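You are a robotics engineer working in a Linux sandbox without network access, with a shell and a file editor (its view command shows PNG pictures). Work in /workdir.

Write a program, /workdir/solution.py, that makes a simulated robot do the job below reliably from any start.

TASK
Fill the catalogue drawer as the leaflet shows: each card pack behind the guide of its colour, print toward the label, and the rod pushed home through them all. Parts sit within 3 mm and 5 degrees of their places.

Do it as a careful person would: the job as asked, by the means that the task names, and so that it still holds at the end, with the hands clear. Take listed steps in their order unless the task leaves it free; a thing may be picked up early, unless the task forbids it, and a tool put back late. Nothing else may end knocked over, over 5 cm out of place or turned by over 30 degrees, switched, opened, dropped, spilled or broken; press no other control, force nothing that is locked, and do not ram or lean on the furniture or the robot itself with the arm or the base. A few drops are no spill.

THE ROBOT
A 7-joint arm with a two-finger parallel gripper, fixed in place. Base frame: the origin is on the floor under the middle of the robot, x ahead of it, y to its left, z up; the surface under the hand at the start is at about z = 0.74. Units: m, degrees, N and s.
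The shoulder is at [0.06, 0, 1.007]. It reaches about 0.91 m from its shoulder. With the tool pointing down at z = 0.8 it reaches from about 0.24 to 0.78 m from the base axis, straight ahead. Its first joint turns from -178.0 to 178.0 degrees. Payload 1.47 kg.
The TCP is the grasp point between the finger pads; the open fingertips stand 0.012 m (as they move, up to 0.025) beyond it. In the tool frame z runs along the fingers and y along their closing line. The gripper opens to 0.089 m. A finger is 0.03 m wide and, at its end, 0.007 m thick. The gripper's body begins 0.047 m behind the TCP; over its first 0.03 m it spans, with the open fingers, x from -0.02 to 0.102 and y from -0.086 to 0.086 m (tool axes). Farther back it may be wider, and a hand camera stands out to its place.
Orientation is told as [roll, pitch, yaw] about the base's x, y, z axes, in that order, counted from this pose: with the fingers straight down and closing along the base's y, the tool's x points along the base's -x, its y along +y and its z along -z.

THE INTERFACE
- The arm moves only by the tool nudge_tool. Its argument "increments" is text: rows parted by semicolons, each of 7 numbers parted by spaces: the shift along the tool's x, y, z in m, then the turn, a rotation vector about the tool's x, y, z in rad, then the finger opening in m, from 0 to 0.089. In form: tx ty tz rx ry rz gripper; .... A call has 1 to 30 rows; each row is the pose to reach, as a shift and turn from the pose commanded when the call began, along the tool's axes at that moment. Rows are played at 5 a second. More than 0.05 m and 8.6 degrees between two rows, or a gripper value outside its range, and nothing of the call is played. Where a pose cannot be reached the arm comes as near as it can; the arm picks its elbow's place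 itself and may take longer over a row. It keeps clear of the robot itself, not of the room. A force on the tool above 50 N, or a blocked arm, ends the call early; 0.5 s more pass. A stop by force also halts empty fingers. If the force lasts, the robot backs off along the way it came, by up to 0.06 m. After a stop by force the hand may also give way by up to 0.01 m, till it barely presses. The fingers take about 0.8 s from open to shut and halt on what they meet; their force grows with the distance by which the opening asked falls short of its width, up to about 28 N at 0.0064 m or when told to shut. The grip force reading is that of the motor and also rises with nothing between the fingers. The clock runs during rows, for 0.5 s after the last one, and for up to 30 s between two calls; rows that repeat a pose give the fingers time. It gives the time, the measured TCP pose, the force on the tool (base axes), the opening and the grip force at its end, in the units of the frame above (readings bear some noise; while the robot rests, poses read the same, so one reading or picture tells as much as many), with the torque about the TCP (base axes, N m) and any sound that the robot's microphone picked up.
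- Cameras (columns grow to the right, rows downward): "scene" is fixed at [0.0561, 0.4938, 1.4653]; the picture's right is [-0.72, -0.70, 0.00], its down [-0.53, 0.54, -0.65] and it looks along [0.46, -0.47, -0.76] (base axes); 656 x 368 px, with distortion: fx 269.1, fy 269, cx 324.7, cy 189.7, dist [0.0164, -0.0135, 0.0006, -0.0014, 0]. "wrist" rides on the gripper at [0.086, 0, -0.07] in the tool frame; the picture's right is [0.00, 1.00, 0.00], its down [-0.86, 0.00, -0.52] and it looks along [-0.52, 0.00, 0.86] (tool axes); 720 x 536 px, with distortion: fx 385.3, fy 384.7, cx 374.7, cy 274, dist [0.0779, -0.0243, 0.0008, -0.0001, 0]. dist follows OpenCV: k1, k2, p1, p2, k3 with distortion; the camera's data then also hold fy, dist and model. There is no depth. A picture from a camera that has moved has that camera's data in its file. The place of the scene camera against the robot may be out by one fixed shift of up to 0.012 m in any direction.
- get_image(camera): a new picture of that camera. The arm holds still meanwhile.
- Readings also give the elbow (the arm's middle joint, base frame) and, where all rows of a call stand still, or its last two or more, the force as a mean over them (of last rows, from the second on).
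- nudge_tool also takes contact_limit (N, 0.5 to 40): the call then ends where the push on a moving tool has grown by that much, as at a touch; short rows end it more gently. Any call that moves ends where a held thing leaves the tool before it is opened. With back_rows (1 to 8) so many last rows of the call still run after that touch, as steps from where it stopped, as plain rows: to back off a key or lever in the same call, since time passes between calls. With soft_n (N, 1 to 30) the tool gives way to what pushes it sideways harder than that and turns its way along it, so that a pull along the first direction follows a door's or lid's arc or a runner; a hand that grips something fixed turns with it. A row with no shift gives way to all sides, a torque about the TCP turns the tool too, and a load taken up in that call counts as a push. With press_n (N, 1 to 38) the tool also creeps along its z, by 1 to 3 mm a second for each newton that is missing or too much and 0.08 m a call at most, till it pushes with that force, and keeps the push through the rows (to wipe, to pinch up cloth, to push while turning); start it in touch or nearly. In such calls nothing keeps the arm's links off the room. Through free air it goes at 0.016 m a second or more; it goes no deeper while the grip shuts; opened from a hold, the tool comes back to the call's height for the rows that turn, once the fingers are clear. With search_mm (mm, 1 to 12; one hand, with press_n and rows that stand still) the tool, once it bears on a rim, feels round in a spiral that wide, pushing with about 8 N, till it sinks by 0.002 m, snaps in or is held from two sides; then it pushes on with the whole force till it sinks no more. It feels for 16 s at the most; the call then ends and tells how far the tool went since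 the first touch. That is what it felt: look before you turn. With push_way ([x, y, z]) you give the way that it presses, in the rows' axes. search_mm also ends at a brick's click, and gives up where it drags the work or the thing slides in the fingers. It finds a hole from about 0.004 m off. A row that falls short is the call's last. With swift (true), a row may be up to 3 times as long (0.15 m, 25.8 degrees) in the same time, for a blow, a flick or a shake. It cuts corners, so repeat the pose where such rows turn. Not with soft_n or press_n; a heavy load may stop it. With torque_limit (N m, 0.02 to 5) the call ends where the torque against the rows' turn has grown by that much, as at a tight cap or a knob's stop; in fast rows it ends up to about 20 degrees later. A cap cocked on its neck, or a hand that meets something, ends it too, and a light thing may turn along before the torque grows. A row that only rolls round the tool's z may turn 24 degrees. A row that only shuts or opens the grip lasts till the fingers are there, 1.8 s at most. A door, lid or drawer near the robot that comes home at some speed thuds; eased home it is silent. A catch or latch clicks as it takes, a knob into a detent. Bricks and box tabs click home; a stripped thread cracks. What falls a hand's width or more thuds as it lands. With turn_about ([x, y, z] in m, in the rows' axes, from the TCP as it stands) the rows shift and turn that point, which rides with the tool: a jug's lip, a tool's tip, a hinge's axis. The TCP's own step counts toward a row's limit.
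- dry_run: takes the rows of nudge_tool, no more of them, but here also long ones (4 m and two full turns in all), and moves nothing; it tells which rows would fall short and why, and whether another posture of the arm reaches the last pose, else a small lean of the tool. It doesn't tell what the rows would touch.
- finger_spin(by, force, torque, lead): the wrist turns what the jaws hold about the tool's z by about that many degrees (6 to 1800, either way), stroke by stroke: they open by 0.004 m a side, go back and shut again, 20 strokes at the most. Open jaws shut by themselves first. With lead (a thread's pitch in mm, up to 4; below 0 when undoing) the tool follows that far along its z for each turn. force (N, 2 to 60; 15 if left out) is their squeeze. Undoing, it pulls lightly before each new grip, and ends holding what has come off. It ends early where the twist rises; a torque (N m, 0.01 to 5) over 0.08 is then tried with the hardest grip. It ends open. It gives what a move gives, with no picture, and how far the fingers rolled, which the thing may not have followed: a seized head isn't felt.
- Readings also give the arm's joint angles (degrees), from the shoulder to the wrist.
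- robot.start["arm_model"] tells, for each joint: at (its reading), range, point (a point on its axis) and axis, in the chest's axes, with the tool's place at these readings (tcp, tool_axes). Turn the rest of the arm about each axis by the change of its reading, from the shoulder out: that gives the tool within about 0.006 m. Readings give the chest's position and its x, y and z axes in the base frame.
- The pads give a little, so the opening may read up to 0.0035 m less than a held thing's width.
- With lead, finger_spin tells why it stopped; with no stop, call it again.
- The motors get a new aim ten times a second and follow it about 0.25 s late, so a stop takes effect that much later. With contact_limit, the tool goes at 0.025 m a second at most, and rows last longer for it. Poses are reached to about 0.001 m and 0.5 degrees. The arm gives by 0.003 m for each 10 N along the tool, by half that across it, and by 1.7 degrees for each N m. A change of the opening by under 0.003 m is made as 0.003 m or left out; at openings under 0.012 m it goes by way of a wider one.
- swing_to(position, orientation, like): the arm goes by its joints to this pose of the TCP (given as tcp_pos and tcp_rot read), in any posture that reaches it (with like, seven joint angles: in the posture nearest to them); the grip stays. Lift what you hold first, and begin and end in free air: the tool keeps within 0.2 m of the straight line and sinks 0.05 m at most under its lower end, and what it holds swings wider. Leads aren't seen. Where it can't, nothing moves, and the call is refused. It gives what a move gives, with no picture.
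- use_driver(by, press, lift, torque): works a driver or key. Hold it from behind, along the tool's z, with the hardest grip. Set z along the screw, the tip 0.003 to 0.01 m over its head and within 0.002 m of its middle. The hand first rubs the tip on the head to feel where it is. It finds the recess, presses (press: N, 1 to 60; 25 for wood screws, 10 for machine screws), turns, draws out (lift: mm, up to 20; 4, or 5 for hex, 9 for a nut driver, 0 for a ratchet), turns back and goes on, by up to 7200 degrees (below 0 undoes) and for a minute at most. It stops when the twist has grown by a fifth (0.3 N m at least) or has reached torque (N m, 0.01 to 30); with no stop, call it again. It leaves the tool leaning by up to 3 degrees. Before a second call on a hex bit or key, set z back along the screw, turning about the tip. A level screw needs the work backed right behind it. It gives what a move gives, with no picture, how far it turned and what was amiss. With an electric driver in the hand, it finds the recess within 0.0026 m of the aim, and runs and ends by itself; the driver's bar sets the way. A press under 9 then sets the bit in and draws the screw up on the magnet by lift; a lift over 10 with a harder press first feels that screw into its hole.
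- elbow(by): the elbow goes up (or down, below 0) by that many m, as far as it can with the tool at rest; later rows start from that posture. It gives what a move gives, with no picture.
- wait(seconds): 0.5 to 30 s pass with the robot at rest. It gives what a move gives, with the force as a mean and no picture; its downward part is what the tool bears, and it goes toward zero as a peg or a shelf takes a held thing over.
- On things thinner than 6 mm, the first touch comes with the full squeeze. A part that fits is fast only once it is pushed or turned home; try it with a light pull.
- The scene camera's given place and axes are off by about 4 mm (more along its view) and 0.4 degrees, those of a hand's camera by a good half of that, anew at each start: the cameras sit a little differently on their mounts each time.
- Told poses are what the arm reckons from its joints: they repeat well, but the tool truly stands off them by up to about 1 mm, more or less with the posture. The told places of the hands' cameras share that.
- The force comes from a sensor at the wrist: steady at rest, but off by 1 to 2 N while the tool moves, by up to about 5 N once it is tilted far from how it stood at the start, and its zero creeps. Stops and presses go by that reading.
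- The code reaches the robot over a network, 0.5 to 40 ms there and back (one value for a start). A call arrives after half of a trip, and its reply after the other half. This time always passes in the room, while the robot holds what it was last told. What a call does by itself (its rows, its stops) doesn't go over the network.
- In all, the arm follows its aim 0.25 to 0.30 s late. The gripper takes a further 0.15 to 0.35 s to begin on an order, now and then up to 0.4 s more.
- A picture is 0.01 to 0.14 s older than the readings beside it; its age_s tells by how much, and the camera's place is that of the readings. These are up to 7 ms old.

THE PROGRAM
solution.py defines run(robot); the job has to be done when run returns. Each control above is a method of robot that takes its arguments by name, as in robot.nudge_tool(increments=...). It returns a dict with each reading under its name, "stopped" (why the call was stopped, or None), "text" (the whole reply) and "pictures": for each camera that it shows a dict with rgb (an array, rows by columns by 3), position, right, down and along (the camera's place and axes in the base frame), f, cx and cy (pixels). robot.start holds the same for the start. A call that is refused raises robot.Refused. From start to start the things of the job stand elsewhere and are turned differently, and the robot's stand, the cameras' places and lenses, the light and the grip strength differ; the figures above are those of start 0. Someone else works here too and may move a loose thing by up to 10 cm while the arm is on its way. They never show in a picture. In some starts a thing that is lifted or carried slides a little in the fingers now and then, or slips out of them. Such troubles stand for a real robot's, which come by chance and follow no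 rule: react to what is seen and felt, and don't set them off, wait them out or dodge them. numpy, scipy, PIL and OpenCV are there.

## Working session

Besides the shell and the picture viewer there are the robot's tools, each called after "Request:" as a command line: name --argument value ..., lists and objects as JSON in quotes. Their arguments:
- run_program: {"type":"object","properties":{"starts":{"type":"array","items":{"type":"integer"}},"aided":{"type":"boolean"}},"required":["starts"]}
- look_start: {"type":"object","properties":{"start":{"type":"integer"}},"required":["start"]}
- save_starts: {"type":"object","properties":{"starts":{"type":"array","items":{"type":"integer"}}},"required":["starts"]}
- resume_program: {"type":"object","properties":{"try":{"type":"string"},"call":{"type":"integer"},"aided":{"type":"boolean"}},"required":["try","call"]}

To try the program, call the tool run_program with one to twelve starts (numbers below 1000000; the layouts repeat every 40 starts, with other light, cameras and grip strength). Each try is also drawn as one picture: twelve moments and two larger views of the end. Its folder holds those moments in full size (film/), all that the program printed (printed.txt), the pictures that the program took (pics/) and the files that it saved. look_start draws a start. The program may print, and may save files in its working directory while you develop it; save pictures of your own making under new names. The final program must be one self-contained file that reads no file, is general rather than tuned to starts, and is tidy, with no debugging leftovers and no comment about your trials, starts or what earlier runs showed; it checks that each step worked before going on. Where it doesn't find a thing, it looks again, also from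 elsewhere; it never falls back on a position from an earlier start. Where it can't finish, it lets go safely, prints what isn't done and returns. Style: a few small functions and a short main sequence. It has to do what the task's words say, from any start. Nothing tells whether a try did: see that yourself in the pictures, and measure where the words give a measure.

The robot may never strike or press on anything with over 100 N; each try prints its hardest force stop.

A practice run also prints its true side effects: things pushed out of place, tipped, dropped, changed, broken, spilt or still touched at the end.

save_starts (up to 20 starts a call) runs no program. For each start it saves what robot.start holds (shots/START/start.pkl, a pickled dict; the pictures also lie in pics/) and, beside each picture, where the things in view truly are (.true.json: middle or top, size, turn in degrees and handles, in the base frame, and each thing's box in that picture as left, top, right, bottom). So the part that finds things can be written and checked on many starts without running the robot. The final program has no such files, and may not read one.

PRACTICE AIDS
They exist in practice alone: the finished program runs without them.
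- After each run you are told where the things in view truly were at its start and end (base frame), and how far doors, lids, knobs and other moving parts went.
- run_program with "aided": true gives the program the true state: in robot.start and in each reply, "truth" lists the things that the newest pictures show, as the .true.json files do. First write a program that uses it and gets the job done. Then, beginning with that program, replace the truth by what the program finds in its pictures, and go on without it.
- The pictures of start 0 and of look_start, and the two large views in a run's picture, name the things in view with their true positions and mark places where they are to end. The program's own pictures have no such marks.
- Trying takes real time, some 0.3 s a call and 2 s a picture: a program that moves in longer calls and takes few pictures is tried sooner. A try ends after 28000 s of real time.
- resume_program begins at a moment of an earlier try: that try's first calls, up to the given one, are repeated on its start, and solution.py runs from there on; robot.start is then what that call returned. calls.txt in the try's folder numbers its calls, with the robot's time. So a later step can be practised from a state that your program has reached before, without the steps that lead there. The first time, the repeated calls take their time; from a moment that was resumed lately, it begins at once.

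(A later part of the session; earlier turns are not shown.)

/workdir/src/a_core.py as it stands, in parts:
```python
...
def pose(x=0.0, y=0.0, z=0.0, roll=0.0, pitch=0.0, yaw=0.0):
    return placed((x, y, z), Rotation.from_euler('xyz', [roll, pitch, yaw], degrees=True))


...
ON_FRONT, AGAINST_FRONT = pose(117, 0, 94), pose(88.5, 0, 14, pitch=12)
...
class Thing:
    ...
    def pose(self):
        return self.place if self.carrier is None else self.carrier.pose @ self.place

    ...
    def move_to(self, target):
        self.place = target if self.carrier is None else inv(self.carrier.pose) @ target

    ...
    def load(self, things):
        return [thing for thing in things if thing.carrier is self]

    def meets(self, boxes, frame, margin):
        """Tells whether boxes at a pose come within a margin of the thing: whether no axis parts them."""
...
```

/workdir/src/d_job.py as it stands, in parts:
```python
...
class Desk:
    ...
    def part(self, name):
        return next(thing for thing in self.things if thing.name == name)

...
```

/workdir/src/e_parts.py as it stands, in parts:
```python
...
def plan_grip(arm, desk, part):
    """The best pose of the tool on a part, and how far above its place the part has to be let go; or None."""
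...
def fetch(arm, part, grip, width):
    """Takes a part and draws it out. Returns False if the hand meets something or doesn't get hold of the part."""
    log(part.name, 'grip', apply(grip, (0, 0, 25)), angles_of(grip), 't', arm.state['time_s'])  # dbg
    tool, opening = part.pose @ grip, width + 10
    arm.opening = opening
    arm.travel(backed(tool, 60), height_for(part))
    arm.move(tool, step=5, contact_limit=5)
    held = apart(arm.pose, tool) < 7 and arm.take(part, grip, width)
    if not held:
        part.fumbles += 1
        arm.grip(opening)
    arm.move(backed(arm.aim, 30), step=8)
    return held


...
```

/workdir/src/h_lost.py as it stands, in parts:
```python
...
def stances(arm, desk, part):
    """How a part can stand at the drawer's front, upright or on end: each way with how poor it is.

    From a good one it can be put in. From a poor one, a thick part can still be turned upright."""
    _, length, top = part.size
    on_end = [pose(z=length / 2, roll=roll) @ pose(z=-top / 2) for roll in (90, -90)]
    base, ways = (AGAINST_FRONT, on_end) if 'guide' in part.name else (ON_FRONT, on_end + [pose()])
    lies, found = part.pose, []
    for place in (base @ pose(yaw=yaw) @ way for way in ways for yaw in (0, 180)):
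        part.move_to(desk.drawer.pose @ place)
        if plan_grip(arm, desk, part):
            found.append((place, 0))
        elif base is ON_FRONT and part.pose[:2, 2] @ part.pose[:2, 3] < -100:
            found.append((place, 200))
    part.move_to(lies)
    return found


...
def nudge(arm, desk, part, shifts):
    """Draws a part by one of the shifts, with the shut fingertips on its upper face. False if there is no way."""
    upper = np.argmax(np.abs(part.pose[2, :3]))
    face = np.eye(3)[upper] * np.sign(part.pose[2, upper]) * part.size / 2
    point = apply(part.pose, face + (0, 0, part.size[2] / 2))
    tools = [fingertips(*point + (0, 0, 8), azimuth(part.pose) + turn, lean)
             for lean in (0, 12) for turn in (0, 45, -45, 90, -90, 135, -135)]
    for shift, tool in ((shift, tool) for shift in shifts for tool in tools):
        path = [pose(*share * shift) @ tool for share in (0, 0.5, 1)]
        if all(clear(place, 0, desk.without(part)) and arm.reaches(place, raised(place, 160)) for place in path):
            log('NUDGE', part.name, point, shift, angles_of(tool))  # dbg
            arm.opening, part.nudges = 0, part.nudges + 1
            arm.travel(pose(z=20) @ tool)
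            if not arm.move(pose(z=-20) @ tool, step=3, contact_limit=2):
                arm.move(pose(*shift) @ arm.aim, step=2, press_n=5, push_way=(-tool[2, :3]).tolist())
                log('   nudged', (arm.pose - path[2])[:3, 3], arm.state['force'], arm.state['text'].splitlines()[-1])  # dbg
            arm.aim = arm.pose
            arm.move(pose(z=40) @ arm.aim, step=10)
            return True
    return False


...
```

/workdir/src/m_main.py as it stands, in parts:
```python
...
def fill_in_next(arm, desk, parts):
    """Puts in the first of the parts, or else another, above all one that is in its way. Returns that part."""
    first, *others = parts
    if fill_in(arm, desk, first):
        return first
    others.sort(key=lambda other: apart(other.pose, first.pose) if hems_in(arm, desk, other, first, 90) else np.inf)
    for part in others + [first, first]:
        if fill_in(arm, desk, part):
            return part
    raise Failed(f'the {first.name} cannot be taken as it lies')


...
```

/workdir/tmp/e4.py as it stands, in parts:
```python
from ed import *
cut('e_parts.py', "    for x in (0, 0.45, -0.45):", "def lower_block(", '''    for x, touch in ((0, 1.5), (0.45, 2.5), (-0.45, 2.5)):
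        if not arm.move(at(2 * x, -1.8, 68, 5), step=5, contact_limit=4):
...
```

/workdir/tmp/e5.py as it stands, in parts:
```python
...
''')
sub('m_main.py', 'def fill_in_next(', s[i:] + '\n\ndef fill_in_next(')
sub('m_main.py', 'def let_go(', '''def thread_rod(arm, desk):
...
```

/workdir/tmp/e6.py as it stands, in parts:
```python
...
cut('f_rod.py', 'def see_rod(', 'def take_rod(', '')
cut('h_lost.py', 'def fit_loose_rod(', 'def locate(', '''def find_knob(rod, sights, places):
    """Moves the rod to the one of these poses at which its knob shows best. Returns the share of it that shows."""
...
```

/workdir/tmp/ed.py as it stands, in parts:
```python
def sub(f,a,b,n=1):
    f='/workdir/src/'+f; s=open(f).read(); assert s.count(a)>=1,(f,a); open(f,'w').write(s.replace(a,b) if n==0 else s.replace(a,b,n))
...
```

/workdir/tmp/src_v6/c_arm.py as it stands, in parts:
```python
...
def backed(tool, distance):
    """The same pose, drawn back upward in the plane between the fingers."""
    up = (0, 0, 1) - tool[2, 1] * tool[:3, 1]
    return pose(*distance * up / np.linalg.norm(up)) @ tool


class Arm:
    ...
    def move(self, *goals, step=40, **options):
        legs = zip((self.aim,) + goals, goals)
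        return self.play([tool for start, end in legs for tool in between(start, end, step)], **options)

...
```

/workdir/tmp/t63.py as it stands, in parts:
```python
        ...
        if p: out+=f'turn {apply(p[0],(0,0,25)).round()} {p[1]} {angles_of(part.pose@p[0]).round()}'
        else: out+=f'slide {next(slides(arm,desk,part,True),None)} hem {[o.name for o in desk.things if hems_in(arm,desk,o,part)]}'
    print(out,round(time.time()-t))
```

```bash
cd /workdir; for d in runs/03[0-9]_* runs/04*; do awk -v d=$d '/ grip \[/{g=$0} /CAUGHT/{c=$0; n=2; printf "\n%s %s | %s", d, c, g} /SET DOWN|LOCATED/{if(n>0){printf " | %s",$0; n--}}' $d/log.txt 2>/dev/null; done | sed 's/runs\///; s/  */ /g; s/ t [0-9.]*//; s/SET DOWN [a-z]* [a-z]*/SD/; s/LOCATED [a-z]* [a-z]*/LOC/; s/| [a-z]* [a-z]* grip/| grip/' | cut -c1-230; awk '/CAUGHT yellow guide/{exit} {a[NR]=$0} END{for(i=NR-16;i<NR;i++)print a[i]}' runs/042_start212/log.txt;  awk '/CAUGHT purple pack/{exit} {a[NR]=$0} END{for(i=NR-14;i<NR;i++)print a[i]}' runs/042_start212/log.txt
```

```text
031_start27 CAUGHT white pack True | grip [ 0. 20. 56.] [180. -40. 90.] | SD [-0.6 0. 0.7] [-0.7, 0.6, -0.4] | LOC 0.86 0.8 [ 543. -109.4 833.7] [ 0.1 0.1 -84.6]
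031_start27 CAUGHT white pack True | grip [ 0. 0. 48.] [180. 0. 90.] | SD [-1.4 -0.2 0.3] [-0.3, 0.2, -1.8] | LOC 0.83 0.81 [ 542.6 -110.8 833.6] [ -0. 0.1 -84.7]
031_start27 CAUGHT white pack True | grip [ 0. 0. 48.] [180. 0. 90.] | SD [-0.3 -0.5 0.1] [0.1, 0.2, -1.7] | LOC 0.84 0.8 [ 543.1 -111.6 833.5] [ 0. 0.1 -84.9]
031_start27 CAUGHT white pack True | grip [ 0. 0. 48.] [180. 0. 90.] | SD [-0.7 0. 0.4] [0.1, 0.3, -0.3] | LOC 0.84 0.8 [ 542.7 -111.2 833.5] [ 0. 0.1 -84.9]
031_start27 CAUGHT white pack True | grip [ 0. 0. 48.] [180. 0. 90.] | SD [-0.2 -0.3 0.2] [-0.1, 0.5, 0.0] | LOC 0.84 0.81 [ 542.6 -111.1 833.6] [ 0. 0. -85.]
031_start27 CAUGHT white pack True | grip [ 0. 0. 48.] [180. 0. 90.] | SD [ 0.4 -0.2 0.3] [0.2, 0.1, -1.7] | LOC 0.83 0.81 [ 543.6 -110.8 833.5] [ 0. 0.1 -84.8]
031_start27 CAUGHT white pack True | grip [ 0. 0. 48.] [180. 0. 90.] | SD [-1. -0.6 0.6] [-0.3, 0.4, -0.2] | LOC 0.84 0.81 [ 542.9 -111.3 833.7] [ 0. 0.1 -84.7]
031_start27 CAUGHT white pack True | grip [ 0. 0. 48.] [180. 0. 90.] | SD [-0.4 0.2 0.7] [-0.1, 0.3, -1.6] | LOC 0.84 0.81 [ 543.3 -110.9 833.5] [ 0. 0. -84.6]
031_start27 CAUGHT white pack True | grip [ 0. 0. 48.] [180. 0. 90.] | SD [-0.1 0. 0.4] [0.3, 0.5, -1.8] | LOC 0.84 0.8 [ 543.5 -110.8 833.7] [ 0.1 0.1 -84.8]
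031_start27 CAUGHT white pack True | grip [ 0. 0. 48.] [180. 0. 90.] | SD [-0.3 -0.1 0.1] [0.3, 0.3, -1.7]
031_start31 CAUGHT white guide True | grip [ 0. 0. 48.] [180. 0. 90.] | LOC 0.86 0.63 [525.7 -98.1 782.6] [-89.3 -66.4 -2.6] | LOCATED white guide 0.84 0.63 [525.5 -96.8 784.3] [-92.9 -66.2 1.3]
031_start31 CAUGHT blue guide True | grip [ 0. 0. 48.] [180. 0. 90.]
031_start34 CAUGHT yellow pack True | grip [ 0. 3. 56.] [180. -30. 90.] | SD [-0.2 -0.4 1.6] [0.9, 0.0, -1.9] | LOC 0.9 0.79 [ 504.8 -207. 834.6] [ -0.1 0.1 -95.7]
032_start118 CAUGHT yellow guide True | grip [ 0. 0. 48.] [180. 0. 90.]
032_start118 CAUGHT yellow guide True | grip [ 0. 0. 48.] [180. 0. 90.]
032_start118 CAUGHT yellow guide True | grip [ 0. 0. 48.] [180. 0. 90.]
032_start118 CAUGHT yellow guide True | grip [ 0. 0. 48.] [180. 0. 90.] | LOC 0.79 0.21 [664.6 -76.1 786.6] [-30.8 25.4 -83.3]
032_start118 CAUGHT red guide True | grip [ 0. 0. 48.] [180. 0. 90.]
032_start122 CAUGHT blue guide True | grip [ 0. 0. 48.] [180. 0. 90.]
032_start122 CAUGHT blue guide True | grip [ 0. 0. 48.] [180. 0. 90.] | LOC 0.97 0.45 [ 596.5 -138.7 741.5] [164.8 89.5 69.2] | LOCATED white guide 0.97 0.44 [ 558.7 -135.4 741.8] [159.1 89.2 63.5]
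033_start16 CAUGHT white pack False | grip [ 0. 0. 48.] [180. 0. 90.] | SD [-0.4 -0.7 0.2] [0.1, 0.2, -0.5] | LOC 0.55 0.81 [ 913.3 -127.2 901.3] [ 173.3 -36.8 -173.9]
033_start16 CAUGHT blue pack True | grip [ 0. 0. 48.] [180. 0. 90.] | SD [0.1 0.4 1.3] [0.0, 0.1, -0.6] | LOC 0.81 0.44 [ 689. -210.5 834.9] [ -0. -0.2 -83.4]
033_start16 CAUGHT blue pack True | grip [ 0. 0. 48.] [180. 0. 90.] | SD [0.3 0.3 2. ] [0.0, -0.3, -2.0] | LOC 0.87 0.44 [ 688.7 -210.6 834.2] [ -0.3 -0.2 -83.2]
033_start16 CAUGHT blue pack False | grip [ 0. 0. 48.] [180. 0. 90.] | SD [-0.2 -0.2 0.3] [0.5, 0.1, -0.3] | LOC 0.83 0.44 [ 690.3 -209.2 833.9] [ -0.5 -0.1 -83.1]
033_start16 CAUGHT blue pack False | grip [ 0. 0. 48.] [180. 0. 90.] | SD [0.5 0.1 0.7] [0.6, -0.4, -0.7] | LOC 0.84 0.44 [ 691.3 -210.1 834.2] [ -0.3 -0.4 -83. ]
033_start16 CAUGHT blue pack True | grip [ 0. 0. 48.] [180. 0. 90.] | SD [ 0.1 -0.3 1.6] [-0.1, 0.0, -2.1] | LOC 0.79 0.44 [ 689.8 -210.9 834.9] [ -0.3 -0.2 -83. ]
033_start16 CAUGHT blue pack False | grip [ 0. 0. 48.] [180. 0. 90.] | SD [0.2 0.5 1.1] [0.0, 0.1, -0.6] | LOC 0.83 0.43 [ 690.5 -209.1 834.9] [ -0.3 -0.1 -83.3]
033_start16 CAUGHT blue pack True | grip [ 0. 0. 48.] [180. 0. 90.] | SD [ 0.4 -0.1 1.4] [-0.4, 0.1, -0.8] | LOC 0.87 0.43 [ 690.3 -210.1 834.2] [ -0.3 -0.2 -83.1]
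033_start16 CAUGHT blue pack True | grip [ 0. 0. 48.] [180. 0. 90.] | SD [ 0.5 -0.6 0.4] [-0.3, 0.0, -1.9] | LOC 0.78 0.45 [ 691.3 -211.2 834.6] [ -0.1 -0.3 -82.7]
033_start16 CAUGHT blue pack False | grip [ 0. 0. 48.] [180. 0. 90.] | SD [-0.2 -0.4 0.6] [-1.2, 0.0, 0.3] | LOC 0.86 0.43 [ 690. -210.1 834.7] [ -0.2 -0.3 -83.2]
033_start16 CAUGHT blue pack True | grip [ 0. 0. 48.] [180. 0. 90.] | SD [-0.3 -0.2 1.6] [-0.4, -0.2, -0.8] | LOC 0.85 0.44 [ 689.8 -210.6 833.9] [ -0.3 -0.3 -83. ]
033_start16 CAUGHT blue pack True | grip [ 0. 0. 48.] [180. 0. 90.] | SD [-0.2 -0.4 1.5] [-0.7, -0.5, 0.0] | LOC 0.81 0.44 [ 690.1 -210.8 833.8] [ -0.2 -0.3 -83.2]
033_start16 CAUGHT blue pack True | grip [ 0. 0. 48.] [180. 0. 90.] | SD [-0.1 -0. 1.6] [-0.1, 0.1, -1.9] | LOC 0.81 0.44 [ 690.4 -210.4 835.1] [ 0.3 -0.3 -83.5]
033_start16 CAUGHT blue pack False | grip [ 0. 0. 48.] [180. 0. 90.] | SD [-0.5 0.1 1.2] [-0.5, -0.2, -0.3] | LOC 0.82 0.51 [ 690.5 -209.6 834.5] [ -0.1 -0.2 -83.2]
033_start16 CAUGHT blue pack False | grip [ 0. 0. 48.] [180. 0. 90.] | SD [ 0.2 -0.3 0.4] [-0.8, 0.1, -0.1]
033_start20 CAUGHT orange pack True | grip [ 0. -44. 48.] [180. 0. 90.] | SD [0.2 0. 3.5] [0.2, -0.2, -1.1] | LOC 0.86 0.44 [ 595. -171. 834.1] [ -0. 0.1 -78.5]
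033_start20 CAUGHT green pack True | grip [ 0. -44. 48.] [180. 0. 90.] | SD [-0.7 0.3 5.6] [0.3, -0.1, 0.1] | LOC 0.92 0.53 [ 590.5 -171.7 834. ] [ 0. 0. -78.6]
033_start4 CAUGHT green pack True | grip [ 0. 0. 48.] [180. 0. 90.] | SD [ 0.2 -0.1 26.4] [0.8, -0.3, -0.7] | LOC 0.87 0.49 [ 567.6 -172.1 854.7] [ 19. 0. -91.4]
033_start4 CAUGHT green guide True | grip [ 0. 50. 56.] [180. 0. 90.]
033_start4 CAUGHT green guide True | grip [ 0. 50. 56.] [180. 0. 90.]
033_start4 CAUGHT green guide True | grip [ 0. 50. 56.] [180. 0. 90.] | LOC 0.82 0.51 [ 556.2 -202.8 740.1] [ -46.3 89.6 -153.8] | LOCATED green guide 0.84 0.5 [ 484.4 -180.9 741.4] [-159.5 88.4 91.8]
033_start7 CAUGHT purple pack True | grip [ 0. 3. 56.] [180. -30. 90.] | SD [0.7 0.2 4.1] [0.3, -0.7, -0.5] | LOC 0.99 0.47 [ 703.4 -101.4 834.4] [ -0. -0.3 -94.5]
033_start7 CAUGHT orange guide True | grip [ 0. 0. 48.] [180. 0. 90.]
033_start7 CAUGHT orange pack True | grip [ 0. -44. 48.] [180. 0. 90.] | SD [0.7 0.2 0.2] [0.0, -0.3, 0.1] | LOC 0.96 0.42 [ 701.7 -101. 834.2] [ -0. -0.3 -94.2]
033_start7 CAUGHT orange pack False | grip [ 0. -44. 48.] [180. 0. 90.] | SD [-0.4 -0.3 29.6] [-0.7, -0.2, -0.3] | LOC 0.99 0.41 [ 692.1 -100.6 834.4] [ 0. -0.1 -94.2]
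033_start7 CAUGHT yellow guide True | grip [ 0. 0. 48.] [180. -30. 90.]
033_start7 CAUGHT yellow guide True | grip [ 0. 0. 48.] [180. -30. 90.]
033_start7 CAUGHT green guide True | grip [ 0. 0. 48.] [180. 0. 90.]
033_start7 CAUGHT red guide True | grip [ 0. 0. 48.] [180. 0. 90.]
033_start7 CAUGHT red guide True | grip [ 0. 0. 48.] [180. 0. 90.]
033_start7 CAUGHT red guide True | grip [ 0. 0. 48.] [180. 0. 90.]
033_start7 CAUGHT red guide True | grip [ 0. 0. 48.] [180. 0. 90.]
033_start7 CAUGHT red guide True | grip [ 0. 0. 48.] [180. 0. 90.]
033_start7 CAUGHT red guide True | grip [ 0. 0. 48.] [180. 0. 90.]
033_start7 CAUGHT red guide True | grip [ 0. 0. 48.] [180. 0. 90.]
033_start7 CAUGHT red guide True | grip [ 0. 0. 48.] [180. 0. 90.]
033_start8 CAUGHT yellow guide True | grip [ 0. 0. 48.] [180. 0. 90.]
033_start8 CAUGHT green guide True | grip [ 0. 0. 48.] [180. 0. 90.]
034_start106 CAUGHT white guide True | grip [ 0. 0. 48.] [180. -10. 90.]
034_start106 CAUGHT green guide True | grip [ 0. 0. 48.] [180. -10. 90.]
034_start106 CAUGHT red pack True | grip [ 0. 44. 56.] [180. -10. 90.]
034_start118 CAUGHT white guide True | grip [ 0. 0. 48.] [180. 0. 90.]
034_start118 CAUGHT white pack False | grip [ 0. 0. 48.] [180. 0. 90.] | SD [-0.5 0.5 -0.1] [0.1, 0.1, 0.0] | LOC 0.81 0.64 [ 693. -106. 834.8] [ -0.1 -0.1 -83. ]
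034_start118 CAUGHT purple guide True | grip [ 0. 0. 48.] [180. 0. 90.]
034_start118 CAUGHT purple pack False | grip [ 0. 3. 56.] [180. -30. 90.] | SD [ 0.1 -0. 20.5] [-0.6, -1.1, 0.8] | LOC 0.9 0.54 [ 694.8 -106.3 834.8] [ -0.1 0. -83. ]
034_start118 CAUGHT blue guide True | grip [ 0. 0. 48.] [180. 0. 90.] | LOC 0.89 0.19 [ 700. -126.9 797.6] [-168. 50.3 115. ] | LOCATED blue guide 0.88 0.07 [ 700.3 -134.3 741. ] [78.5 90. 0. ]
034_start69 CAUGHT follower True | follower grip [ 0. 0. 51.] [180. 40. -90.] | SD[ 0.3 -0.1 1.3] [1.6, 0.5, -1.0] | LOC0.9 0.49 [479.4 117.3 833.8] [-0.1 -0.4 91.7]
034_start69 CAUGHT follower True | follower grip [ 0. 0. 51.] [180. 0. -90.] | SD[ 0.7 -0. 0.7] [1.4, 0.4, -0.9] | LOC0.85 0.48 [478.2 117.5 833.8] [-0.2 -1. 91.3]
034_start7 CAUGHT orange guide True | grip [ 0. 0. 48.] [180. 0. 90.] | LOC 1.0 0.6 [686.5 398.3 772.4] [173.8 86.7 74. ] | LOCATED red pack 1.0 0.6 [696.8 396.2 770.1] [146.9 89.5 49.4]
034_start96 CAUGHT orange pack True | grip [ 0. -44. 48.] [180. 0. 90.] | SD [-1. -0.3 -0.1] [-0.2, -1.1, 0.4] | LOC 0.75 0.42 [ 689.6 -209. 833.8] [ -0.2 0.1 -83.3]
034_start96 CAUGHT yellow guide True | grip [ 0. 0. 48.] [180. 0. 90.]
034_start96 CAUGHT yellow pack False | grip [ 0. 0. 48.] [180. 0. 90.] | SD [-0. -0. -0.6] [-1.4, -0.4, 0.4] | LOC 0.75 0.4 [ 690.5 -208.5 833.8] [ -0.5 0.1 -82.8]
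034_start96 CAUGHT yellow pack False | grip [ 0. 0. 48.] [180. 0. 90.] | SD [-0.5 0.2 0.2] [-0.5, -0.5, -1.7] | LOC 0.89 0.58 [ 690.2 -208.6 834. ] [ -0.2 0.2 -82.8]
034_start96 CAUGHT red guide True | grip [ 0. 0. 48.] [180. 0. 90.]
035_start201 CAUGHT orange guide True | grip [ 0. 0. 48.] [180. 0. 90.]
035_start205 CAUGHT orange pack True | grip [ 0. -44. 48.] [180. 0. 90.] | SD [-0.2 -0.3 0.3] [-0.1, 0.0, -2.2] | LOC 0.96 0.4 [ 677.2 -197.8 833.9] [ -0. 0. -95.3]
035_start205 CAUGHT yellow guide True | grip [ 0. 0. 48.] [180. 0. 90.]
035_start210 CAUGHT white pack True | grip [ 0. 0. 48.] [180. 0. 90.] | SD [ 0.2 0.1 31.8] [0.7, -0.3, -1.0] | LOC 0.88 0.49 [635.2 -57.3 834.5] [ -0. 0.1 -77. ]
035_start210 CAUGHT purple guide True | grip [ 0. 0. 48.] [180. 0. 90.] | LOC 0.77 0.58 [600.6 -54.7 783.5] [-91. -65.3 14.2] | LOCATED purple guide 0.8 0.59 [600.6 -54.9 783.6] [-91.1 -65. 13.9]
035_start212 CAUGHT orange guide True | grip [ 0. 0. 48.] [180. 0. 90.]
035_start212 CAUGHT orange guide True | grip [ 0. 0. 48.] [180. 0. 90.]
035_start212 CAUGHT orange guide True | grip [ 0. 0. 48.] [180. 0. 90.] | SD [ 0.2 -0.4 34.7] [-0.6, -0.2, 0.8] | LOC 0.82 0.22 [ 558.2 -163.7 785.7] [-27.4 12.6 -93.6]
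035_start212 CAUGHT red guide True | grip [ 0. 0. 48.] [180. 0. 90.] | LOC 0.75 0.1 [ 558. -161.9 785.1] [-26.9 -12.3 -83.2]
035_start215 CAUGHT yellow guide True | grip [ 0. 0. 48.] [180. 0. 90.] | SD [ 4.3 -0.9 36.8] [-0.7, 0.4, -0.1] | LOC 0.85 0.22 [531.8 -76.4 785.8] [-26.9 13.2 -92.3]
035_start217 CAUGHT green guide True | grip [ 0. 0. 48.] [180. 0. 90.]
035_start219 CAUGHT purple pack True | grip [ 0. 0. 48.] [180. -10. 90.] | SD [ 0. -0.1 2.1] [0.3, 0.7, -0.9] | LOC 0.9 0.53 [ 650.2 -163.1 834.4] [ -0. -0.2 -73.4]
035_start219 CAUGHT orange guide True | grip [ 0. 0. 48.] [180. 0. 90.]
035_start219 CAUGHT yellow pack True | grip [ 0. 0. 48.] [180. 0. 90.] | SD [-0.4 -0.8 11.7] [0.5, -0.1, -0.2] | LOC 0.93 0.69 [ 681.6 -152.2 834.6] [ -0. 0. -73.]
035_start221 CAUGHT green pack False | grip [ 0. -44. 48.] [180. 0. 90.] | SD [-0.9 -0.6 22.4] [0.6, 0.4, -1.9] | LOC 0.94 0.5 [ 627.5 -164.1 833.9] [ 0. 0.1 -74.5]
035_start223 CAUGHT orange pack True | grip [ 0. -44. 48.] [180. 0. 90.] | SD [-0.1 -0.5 1.3] [0.4, 0.5, 0.6] | LOC 1.0 0.44 [ 552.1 -130.6 834.3] [ 0.1 -0.1 -92. ]
035_start223 CAUGHT orange pack True | grip [ 0. -44. 48.] [180. 0. 90.] | SD [ 0.1 -0.4 1.6] [0.2, 0.6, 0.6] | LOC 0.99 0.44 [ 552.1 -130.5 834.2] [ 0.1 0. -91.9]
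035_start223 CAUGHT orange pack True | grip [ 0. -44. 48.] [180. 0. 90.] | SD [0.6 0.2 1.3] [0.5, 0.6, -1.2] | LOC 0.99 0.44 [ 553.4 -130.6 834.3] [ 0.1 -0. -92.4]
035_start223 CAUGHT orange pack True | grip [ 0. -44. 48.] [180. 0. 90.] | SD [-0.8 0.3 1.7] [-0.1, 0.8, 0.5] | LOC 1.0 0.44 [ 550.9 -130.4 834.1] [ 0.1 -0.1 -92.1]
035_start223 CAUGHT orange pack True | grip [ 0. -44. 48.] [180. 0. 90.] | SD [0.2 0.7 2.2] [0.4, 0.5, -1.5] | LOC 0.99 0.44 [ 552.2 -130.2 834. ] [ 0.1 -0.1 -92.1]
035_start223 CAUGHT orange pack True | grip [ 0. -44. 48.] [180. 0. 90.] | SD [0.7 0. 1.5] [0.2, 0.4, 0.0] | LOC 0.99 0.44 [ 552.1 -130.1 834.1] [ 0.1 -0. -91.9]
035_start223 CAUGHT orange pack True | grip [ 0. -44. 48.] [180. 0. 90.] | SD [-0.1 0.5 5.2] [0.4, 0.1, 0.3] | LOC 0.99 0.44 [ 544. -130.1 834.1] [ 0.1 0. -91.6]
035_start223 CAUGHT green pack True | grip [ 0. -44. 48.] [180. 0. 90.] | SD [0.1 0.3 5.1] [0.7, 0.4, -1.5] | LOC 0.98 0.45 [ 545.1 -129.5 834.2] [ 0.2 0. -91.5]
035_start224 CAUGHT green guide True | grip [ 0. 0. 48.] [180. 0. 90.]
035_start224 CAUGHT red guide True | grip [ 0. 0. 48.] [180. 0. 90.]
035_start224 CAUGHT red guide True | grip [ 0. 0. 48.] [180. 0. 90.]
037_start18 CAUGHT follower 29.8 | follower grip [ 0. 5.5 44. ] [180. -10.7 90. ] | SD[ 0.3 0.9 24.5] [-0.1, 0.0, 0.0] | LOC0.91 0.37 [555.7 47. 834.1] [ 0.1 -0. -79.2]
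037_start18 CAUGHT white guide 30.4 | grip [ 0. -9. 43.8] [180. 7.8 90. ] | SD [ 0.5 0. 29.2] [1.1, 0.1, 0.2] | LOC 0.75 0.31 [614.4 32.1 786.3] [-27. 12.9 98.9]
037_start18 CAUGHT purple guide 56.7 | grip [ 0. 0. 49.4] [180. 0. -90.] | SD [-0. -1.9 20.2] [0.3, -1.3, 0.2] | LOC 0.8 0.25 [622.5 35.1 787.2] [-29.7 14.7 100.7]
037_start18 CAUGHT purple guide 50.4 | grip [ 0. -44. 48.] [180. 0. -90.] | SD [-0.6 0.2 2.8] [-0.7, -0.4, 0.7] | LOC 0.81 0.21 [619.2 39.4 786. ] [-28.1 12.3 102.1]
037_start18 CAUGHT purple pack 49.8 | grip [ 0. 0. 48.] [180. -10. 90.] | SD [0.2 0.5 2.7] [-0.1, -0.4, -1.0] | LOC 0.93 0.58 [583.1 53.3 834.1] [ 0.1 -0.2 -78. ]
037_start18 CAUGHT orange guide 71.1 | grip [ 0. 5.7 48.2] [180. 5.6 90. ] | SD [ 0.5 -0.4 25.4] [-0.9, -0.1, 0.9] | LOC 0.77 0.3 [630.2 40. 789.5] [-32.1 15.2 102.2]
037_start18 CAUGHT orange guide 49.2 | grip [ 0. -50. 39.] [180. 0. -90.] | SD [-0.2 0.4 6.9] [0.8, 0.2, 1.4] | LOC 0.8 0.28 [623.6 38.1 787.4] [-30. 14.3 101.5]
037_start18 CAUGHT blue guide 34.6 | grip [ 0. -0.2 39.2] [-180. -1. -90.] | SD [ 0. -1.2 21.3] [1.0, -2.3, -0.7] | LOC 0.74 0.08 [618.7 27.8 786. ] [-28.1 23.3 101.1]
037_start18 CAUGHT blue guide 47.7 | grip [ 0. -50. 48.] [180. 10. -90.] | SD [-1.1 -0.1 8.8] [0.5, -0.5, 0.5] | LOC 0.46 0.03 [640.7 66.3 808. ] [-119.4 0.4 109.4]
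037_start20 CAUGHT follower 55.3 | follower grip [ 0. 3.7 44.1] [180. 3.7 90. ] | SD[-0.6 -0.5 3.2] [0.0, 0.0, -1.3] | LOC0.95 0.53 [ 593.4 -172.2 833.6] [ -0. -0.2 -78.3]
037_start20 CAUGHT purple guide 52.7 | grip [ 0. 5.4 49. ] [180. 1.5 90. ] | SD [-0.2 -0.7 23.9] [0.2, 0.5, 0.6] | LOC 0.82 0.21 [ 614.9 -143.8 784.7] [ 26.8 12.7 -78.7]
037_start20 CAUGHT orange guide 41.8 | grip [ 0. 1.5 45.1] [180. 1.3 90. ] | SD [-0.4 0.1 22.5] [-0.3, 0.4, 0.6] | LOC 0.86 0.27 [ 614.4 -134.8 785.4] [ 28.8 21. -76.5]
037_start20 CAUGHT green guide 47.0 | grip [ 0. -4.1 45.4] [180. -4.6 90. ] | SD [ 0.8 0.6 22.6] [-0.9, 0.7, 0.3] | LOC 0.84 0.1 [ 623. -142.1 786.9] [ 29.6 13.8 -78. ]
037_start20 CAUGHT green pack 41.2 | grip [ 0. -44. 48.] [180. 0. 90.] | SD [-0.5 -0.7 5.3] [0.3, 0.3, -0.2] | LOC 0.93 0.53 [ 596.4 -170.6 834. ] [ 0.1 0. -78.4]
037_start20 CAUGHT red guide 65.9 | grip [ 0. -5.1 57.4] [180. 1. 90.] | SD [-0.2 0.7 15.4] [-0.8, 0.9, 1.1] | LOC 0.88 0.16 [ 627.2 -139.8 788.9] [ 31.6 14.1 -77.3]
037_start205 CAUGHT white guide 71.3 | grip [ 0. -9.6 56.4] [180. -5.4 90. ] | SD [-0.1 0.3 25.1] [-0.6, 0.1, 0.2] | LOC 0.84 0.23 [ 717.3 -178.7 790.1] [ 32.7 15.1 -95. ]
037_start205 CAUGHT purple guide 36.1 | grip [ 0. 0. 47.3] [180. 0. 90.] | SD [ 0.4 -0.4 27.7] [-0.1, 0.0, -0.1] | LOC 0.87 0.21 [ 701.2 -173.7 784.8] [ 27.2 13.9 -92.1]
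037_start205 CAUGHT orange guide 52.1 | grip [ 0. -5.1 56.6] [-180. -6.9 90. ] | SD [ 1.9 -0.4 29. ] [-0.7, 0.2, 0.0] | LOC 0.84 0.27 [ 712.7 -177. 788.3] [ 31.1 14.2 -93.6]
037_start205 CAUGHT blue guide 64.4 | grip [ 0. 8. 48.] [180. 1.7 90. ] | SD [-0.6 -0.8 23.4] [-0.9, 0.6, 0.1] | LOC 0.85 0.14 [ 706. -173.9 786.5] [ 29.2 15.4 -93.5]
037_start205 CAUGHT green guide 46.6 | grip [ 0. 6.6 43.7] [180. -11. 90.] | SD [-0.7 0.1 25. ] [-0.9, 0.0, -0.1] | LOC 0.85 0.16 [ 703.3 -168.1 785.5] [ 28.5 20.6 -92. ]
037_start205 CAUGHT red guide 49.8 | grip [ 0. -3.1 50.1] [180. 5.7 90. ] | SD [ 0.1 -0. 15.7] [-0.5, 0.2, -0.5] | LOC 0.88 0.12 [ 716.4 -179.9 789.5] [ 31.4 12.8 -95.7]
037_start26 CAUGHT white guide 31.3 | grip [ 0. 0.3 39. ] [180. -6.5 90. ] | SD [ 0.3 1.5 18.7] [-0.7, 1.8, -0.8] | LOC 0.84 0.19 [ 728.6 -181.2 788. ] [ 28.9 15.8 -82.6]
037_start26 CAUGHT purple guide 62.4 | grip [ 0. 0. 55.9] [180. -10. 90.] | SD [-0.3 0.1 26.1] [-0.2, -0.4, 0.0] | LOC 0.79 0.17 [ 735.2 -184.1 792.3] [ 31. 15.9 -83.8]
037_start26 CAUGHT orange guide 42.6 | grip [ 0. -6.3 45.2] [180. -8.6 90. ] | SD [ 0.1 0.6 21.4] [-0.4, -0.5, 1.2] | LOC 0.82 0.22 [ 725.8 -182.3 786.4] [ 28.3 15.7 -82.5]
037_start26 CAUGHT blue guide 49.1 | grip [ 0. 3. 45.] [180. -12.4 90. ] | SD [ 0.4 1.9 16.4] [-0.9, 0.8, 0.5] | LOC 0.73 0.16 [ 727.2 -181.6 790.3] [ 28.9 15.7 -82.6]
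037_start26 CAUGHT yellow guide 49.2 | grip [ 0. 4.1 44.8] [180. -11.3 90. ] | SD [-0.9 0.2 23.8] [-0.9, 0.2, -0.3] | LOC 0.83 0.13 [ 725.1 -183.1 786. ] [ 27.9 13.9 -82. ]
037_start3 CAUGHT white guide 57.2 | grip [ 0. -1.3 44.9] [180. 5. 90.] | SD [-1.1 -0.1 22.9] [0.0, 0.4, 0.6] | LOC 0.87 0.21 [ 693.3 -117.9 787.5] [ 29.8 12.2 -69.8]
037_start3 CAUGHT purple guide 41.6 | grip [ 0. 2.2 42.2] [180. -5. 90.] | SD [ 0.1 -0.6 22.8] [-0.7, 0.2, 0.2] | LOC 0.88 0.21 [ 682.1 -117.8 785. ] [ 26.9 13.9 -67.2]
037_start3 CAUGHT orange guide 49.4 | grip [ 0. 0.9 52.8] [180. -10.6 90. ] | SD [-0.2 -0.2 25.5] [-0.5, -0.2, 0.4] | LOC 0.85 0.22 [ 684.3 -118. 785.3] [ 27.8 12.8 -66.7]
037_start3 CAUGHT blue guide 69.9 | grip [ 0. 0. 63.] [180. 0. 90.] | SD [ 0.4 -0.9 28.7] [-0.7, -0.6, 0.5] | LOC 0.85 0.11 [ 696.5 -111.7 789.8] [ 32.2 14.9 -67.1]
037_start3 CAUGHT yellow guide 50.6 | grip [ 0. 2.8 41.3] [180. -5.7 90. ] | SD [-0.3 0.7 21.6] [-0.4, 0.9, 0.5] | LOC 0.86 0.24 [ 683.2 -112.9 785.5] [ 29.1 21.7 -69.3]
037_start3 CAUGHT green guide 55.3 | grip [ 0. 5.1 43.7] [180. 5.1 90. ] | SD [-0.2 1.9 14.6] [-1.1, 2.2, -0.5] | LOC 0.84 0.1 [ 687. -115.7 785.5] [ 28.9 15.9 -67.8]
037_start8 CAUGHT follower 41.6 | follower grip [ 0. 4.7 47.5] [180. -2.8 90. ] | SD[ 0.2 0.2 21.1] [-0.1, -0.2, 0.0] | LOC0.95 0.41 [522.5 -92.8 833.6] [ 0.2 0.1 -97. ]
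037_start8 CAUGHT white guide 49.6 | grip [ 0. -2.9 50. ] [180. -6.1 90. ] | SD [ 1.6 0.5 21.1] [0.0, -0.2, -0.4] | LOC 0.8 0.19 [577.2 -75.9 787.9] [ 30.5 14.4 -95.4]
037_start8 CAUGHT purple guide 45.3 | grip [ 0. 0.7 41.5] [180. -0.1 90. ] | SD [ 0.6 2.2 13.1] [1.2, 1.8, 0.1] | LOC 0.78 0.23 [568.7 -75. 785.8] [ 28.6 15.8 -95.7]
037_start8 CAUGHT orange guide 67.1 | grip [ 0. -3.8 49.9] [180. 1.2 90. ] | SD [ 0.3 0.5 22.1] [0.0, 0.2, -0.3] | LOC 0.82 0.29 [578.6 -80.4 788.3] [ 31.1 14.2 -97.4]
037_start8 CAUGHT yellow guide 58.4 | grip [ 0. 6.1 55.1] [180. -1.5 90. ] | SD [-0.6 0.7 22. ] [-0.6, 0.7, 0.4] | LOC 0.82 0.28 [570.1 -75.5 786. ] [ 28.6 15.8 -96.1]
037_start8 CAUGHT green guide 65.2 | grip [ 0. -1.4 57.2] [180. 0.7 90. ] | SD [-0.5 0.1 22.2] [-1.5, 0.2, 0.6] | LOC 0.8 0.18 [579.6 -77.7 788.9] [ 31.7 15.8 -96. ]
037_start8 CAUGHT red guide 71.1 | grip [ 0. 9.5 64.3] [180. 7.2 90. ] | SD [ 0.2 0.6 23.1] [0.1, -0.4, -0.1] | LOC 0.78 0.14 [578.2 -71.1 788.1] [ 32.5 24.1 -97.3]
039_start225 CAUGHT purple guide 35.2 | grip [ 0. 0. 39.] [180. 0. 90.] | SD [ 0. 1. 16.7] [0.1, 1.8, -1.7] | LOC 0.78 0.29 [ 565.8 -204.4 785.9] [ 30.8 27.2 -87.9]
039_start232 CAUGHT purple guide 75.4 | grip [ 0. 0. 39.] [180. 0. 90.] | SD [-0.9 0.6 34.1] [-0.5, 0.2, 0.4] | LOC 0.76 0.22 [ 716.9 -111.4 789.5] [ 32.8 18.5 -76.9]
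039_start232 CAUGHT red guide 50.9 | grip [ 0. 0. 48.] [180. 0. 90.] | SD [-0.7 -0.1 17. ] [-0.2, -0.4, 1.3] | LOC 0.81 0.1 [ 702.7 -119.2 785.9] [ 26.4 11.6 -77.7]
039_start233 CAUGHT orange pack 123.3 | grip [ 0. -44. 48.] [180. 0. 90.] | SD [-0.4 0.1 17.8] [-0.4, -0.8, -0.9] | LOC 0.95 0.43 [674.2 -52.7 834.1] [ -0.1 0. -78.8]
040_start228 CAUGHT red guide 49.6 | grip [ 0. 0. 48.] [180. 0. 90.] | SD [ 0.1 0.5 15.6] [-2.4, -1.0, 0.0] | LOC 0.75 0.14 [658.5 -95.3 788.1] [ 29.2 13.3 -78.6]
040_start230 CAUGHT purple pack 47.8 | grip [ 0. 0. 48.] [180. -10. 90.] | SD [-0. 0.3 10. ] [0.3, -0.6, -1.7] | LOC 0.93 0.64 [ 618.1 -175.2 834.4] [ 0. 0. -82.3]
040_start230 CAUGHT green pack 70.2 | grip [ 0. -20. 48.] [180. 10. 90.] | SD [-0.3 0.5 0.6] [0.4, -0.3, -2.0] | LOC 0.89 0.47 [ 609.2 -176. 834.4] [ 0.2 0.1 -82.8]
040_start230 CAUGHT green pack 66.8 | grip [ 0. 0. 56.] [180. 0. 90.] | SD [0. 0. 1.4] [-0.3, -0.3, -0.4] | LOC 0.88 0.49 [ 609.7 -177.2 834.4] [ 0.2 -0. -82.6]
040_start230 CAUGHT green pack 67.4 | grip [ 0. 0. 56.] [180. 0. 90.] | SD [-0.1 0.2 1.2] [0.2, -0.2, -1.7] | LOC 0.87 0.49 [ 609.6 -177.5 834.4] [ 0.1 -0. -82.5]
040_start230 CAUGHT green pack 68.3 | grip [ 0. 0. 56.] [180. 0. 90.] | SD [-0.7 0.2 3.4] [0.1, 0.1, -1.8] | LOC 0.91 0.48 [ 609.4 -176.3 834.5] [ 0.1 0. -82.7]
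040_start230 CAUGHT green pack 67.9 | grip [ 0. 0. 56.] [180. 0. 90.] | SD [-0.1 0.7 0.7] [0.1, 0.1, -2.1] | LOC 0.88 0.48 [ 609.8 -176.2 834.4] [ 0.1 0. -82.6]
040_start230 CAUGHT green pack 114.2 | grip [ 0. 0. 56.] [180. 0. 90.] | SD [0.4 0. 0.6] [0.3, 0.0, -2.3] | LOC 0.9 0.49 [ 610.3 -176.9 834.3] [ 0.1 0. -82.4]
040_start230 CAUGHT green pack 67.6 | grip [ 0. 0. 56.] [180. 0. 90.] | SD [ 0.1 -0.3 1. ] [-0.2, 0.1, -0.2] | LOC 0.86 0.49 [ 610. -177.4 834.3] [ 0.1 -0. -82.4]
040_start230 CAUGHT green pack 68.1 | grip [ 0. 0. 56.] [180. 0. 90.] | SD [-0.9 -0.5 1.1] [0.1, 0.0, -2.0] | LOC 0.87 0.48 [ 609.7 -177.8 834.3] [ 0.2 -0.1 -82.6]
040_start230 CAUGHT green pack 67.0 | grip [ 0. 0. 56.] [180. 0. 90.] | SD [-0.1 -0.2 0.5] [0.2, 0.0, -1.7] | LOC 0.87 0.49 [ 610. -177.9 834.3] [ 0.1 -0.1 -82.1]
040_start230 CAUGHT green pack 68.7 | grip [ 0. 0. 56.] [180. 0. 90.] | SD [-0.2 -0.4 5.2] [0.1, 0.0, -2.0] | LOC 0.86 0.48 [ 608.7 -177.1 834.4] [ 0.1 -0. -83.4]
040_start230 CAUGHT green pack 115.2 | grip [ 0. 0. 56.] [180. 0. 90.] | SD [ 0. -0.3 0.2] [-0.7, 0.0, -0.1] | LOC 0.87 0.49 [ 610. -177.1 834.5] [ 0.1 -0.1 -82.2]
040_start230 CAUGHT green pack 68.0 | grip [ 0. 0. 56.] [180. 0. 90.] | SD [0.2 0.3 1.8] [0.3, -0.1, -1.8] | LOC 0.73 0.04 [ 582.5 -102.3 736.7] [-27.4 -1.4 -79.5]
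040_start235 CAUGHT white guide 39.3 | grip [ 0. 0. 39.] [180. 0. 90.] | SD [ 1.4 0.1 23.1] [-0.8, 0.0, 0.5] | LOC 0.82 0.31 [518.7 -98.8 785.1] [ 27.5 12.8 -111.7]
042_start212 CAUGHT purple pack 46.9 | grip [ 0. 3. 48.] [180. -20. 90.] | SD [ 1.4 0.3 15.4] [-0.6, -0.4, -2.6] | LOC 0.89 0.57 [ 587.3 -189. 834.3] [ -0.1 -0. -87.8]
042_start212 CAUGHT yellow guide 67.0 | grip [ 0. 0. 39.] [180. 0. 90.] | SD [-0.8 0.3 25.6] [-2.1, 0.2, 0.2] | LOC 0.82 0.34 [ 613.8 -118. 788.1] [ 50.5 52.9 -86.4]
042_start230 CAUGHT orange guide 78.0 | grip [ 0. 0. 39.] [180. 0. 90.] | SD [ 0.2 0.2 70.6] [0.2, -0.4, 0.4] | LOC 0.8 0.26 [ 638.6 -141.2 789.2] [ 33.1 22.4 -80.4]
blue pack grip [ 0. 50. 48.] [180.  10.  90.] t 1081.0
   gripped 23.9 27.8 [-1.0, -0.4, -0.6]
   drawer 0.84 [-0.4  0.3] 0.0
   hand 0.94 [-0.2  0.3  0.2] [-0.3  0.  -0.1]
   beside 0
   down [ 0.2 -0.4 32.1] [-0.2  0.   0. ] [-0.5, -1.0, -1.8]
   drawer 0.78 [ 0.1 -0.1] 0.0
   placed 1.0 [-0.2  0.9  0. ] [-0.1  0.2  0.2]
   guide stand 0.61 [-0.3 -0.5] -0.1
   part 1.0
yellow guide grip [ 0.  0. 39.] [180.   0.  90.] t 1125.9
   gripped 2.1 24.1 [-0.8, -0.4, -0.5]
   drawer 0.86 [-0.   0.4] 0.0
   hand True [0.4 0.  0. ] [ 0.  0. -0.]
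  stop row 8: the force on the [-0.   0.5 -7.2] [-0.5, -0.7, -0.2]
   down [ 0.6 -1.3 67. ] [-4.8 -0.1 -0. ] [-0.5, -0.7, -0.2]
  stop row 3: the force on the [-0.4 -0.7 -4.2] [2.1, -0.1, -0.1]
SET DOWN purple pack [0.4 0.7 0.2] [2.1, -0.1, -0.1]
  swing True [-2.2, 19.4, -32.8, 88.1, 10.6, 75.6, 72.2] [-29.2  18.7   0.   85.8  -0.   75.6  79. ]
LOCATED purple pack 0.95 0.48 [ 617.1 -187.9  896.9] [-90.   -0.1  92.3]
purple pack grip [ 0.  3. 48.] [180. -20.  90.] t 613.8
   gripped 23.9 28.0 [-1.1, 0.6, -0.5]
   drawer 0.84 [0.1 0.4] -0.1
   hand 0.86 [ 0.1 -0.1  2.7] [-2.4 -0.  -0. ]
  stop row 5: the force on the [ -0.    0.7 -14.6] [-0.4, -0.1, -1.6]
  stop row 6: the force on the [ -0.9   0.5 -14.4] [-0.6, -0.1, -0.6]
  stop row 6: the force on the [  1.    0.8 -14.1] [-0.4, 0.2, -1.7]
  stop row 7: the force on the [ -0.3   1.3 -14.8] [-1.2, -0.5, -1.3]
  stop row 7: the force on the [  1.1   1.1 -12.4] [-1.6, 0.1, -1.1]
   down [ 0.7 -5.4 46.9] [-0.2  0.3  0.1] [-1.6, 0.1, -1.1]
```

```bash
cd /workdir; cp -r src tmp/src_v7; cat tmp/ed.py; cd src; cat > /tmp/e1.py <<'E'
from ed import *
sub('e_parts.py', "    arm.move(tool, step=5, contact_limit=5)\n    held = apart", "    arm.move(backed(tool, -2 * (width > 70)), step=5, contact_limit=5)\n    held = apart")
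sub('h_lost.py', '''    base, ways = (AGAINST_FRONT, on_end) if 'guide' in part.name else (ON_FRONT, on_end + [pose()])
    lies, found = part.pose, []
    for place in (base @ pose(yaw=yaw) @ way for way in ways for yaw in (0, 180)):
        part.move_to(desk.drawer.pose @ place)
        if plan_grip(arm, desk, part):
            found.append((place, 0))
        elif base is ON_FRONT and part.pose[:2, 2] @ part.pose[:2, 3] < -100:
            found.append((place, 200))
''', '''    base, ways, step = (AGAINST_FRONT, on_end, 180) if 'guide' in part.name else (ON_FRONT, on_end + [pose()], 45)
    lies, found = part.pose, []
    for way, yaw in itertools.product(ways, range(0, 360, step)):
        place = base @ pose(yaw=yaw) @ way
        part.move_to(desk.drawer.pose @ place)
        if any(other.meets(part.boxes, part.pose, -2) for other in desk.drawer.load(desk.things)):
            continue
        if plan_grip(arm, desk, part):
            found.append((place, 15 * (yaw % 180 > 0)))
        elif base is ON_FRONT and part.pose[:2, 2] @ part.pose[:2, 3] < -100:
            found.append((place, 200))
''')
sub('h_lost.py', "for lean in (0, 12) for turn in (0, 45, -45, 90, -90, 135, -135)]", "for lean in (0, 12) for turn in sorted(range(-135, 136, 15), key=abs)]")
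sub('m_main.py', "    for part in others + [first, first]:", "    for part in others[:-1] + [first, first] + others[-1:]:")
E
PYTHONPATH=/workdir/tmp python /tmp/e1.py; cd ../tmp; sed -i 's/hems_in(arm,desk,o,part)/hems_in(arm,desk,o,part,25)/' t63.py; python t63.py 042_start205:-1,-2,-3,-4 042_start230:-4
```

```text
def sub(f,a,b,n=1):
    f='/workdir/src/'+f; s=open(f).read(); assert s.count(a)>=1,(f,a); open(f,'w').write(s.replace(a,b) if n==0 else s.replace(a,b,n))
def cut(f,a,b,new):
    f='/workdir/src/'+f; s=open(f).read(); i=s.index(a); j=s.index(b,i) if b else len(s); open(f,'w').write(s[:i]+new+s[j:])
205 -1 red pack: slide [  86.74 -109.89    0.  ] hem [] 68
205 -2 red pack: turn [13.  4. 38.] 75.0 [174. -18. -16.] 39
205 -3 red pack: turn [13.  4. 38.] 75.0 [174. -17. -16.] 38
205 -4 red pack: turn [  9. -43.  38.] 75.0 [173. -33. -15.] 34
230 -4 red guide: slide [  75.01 -118.21    0.  ] hem [] 30
```

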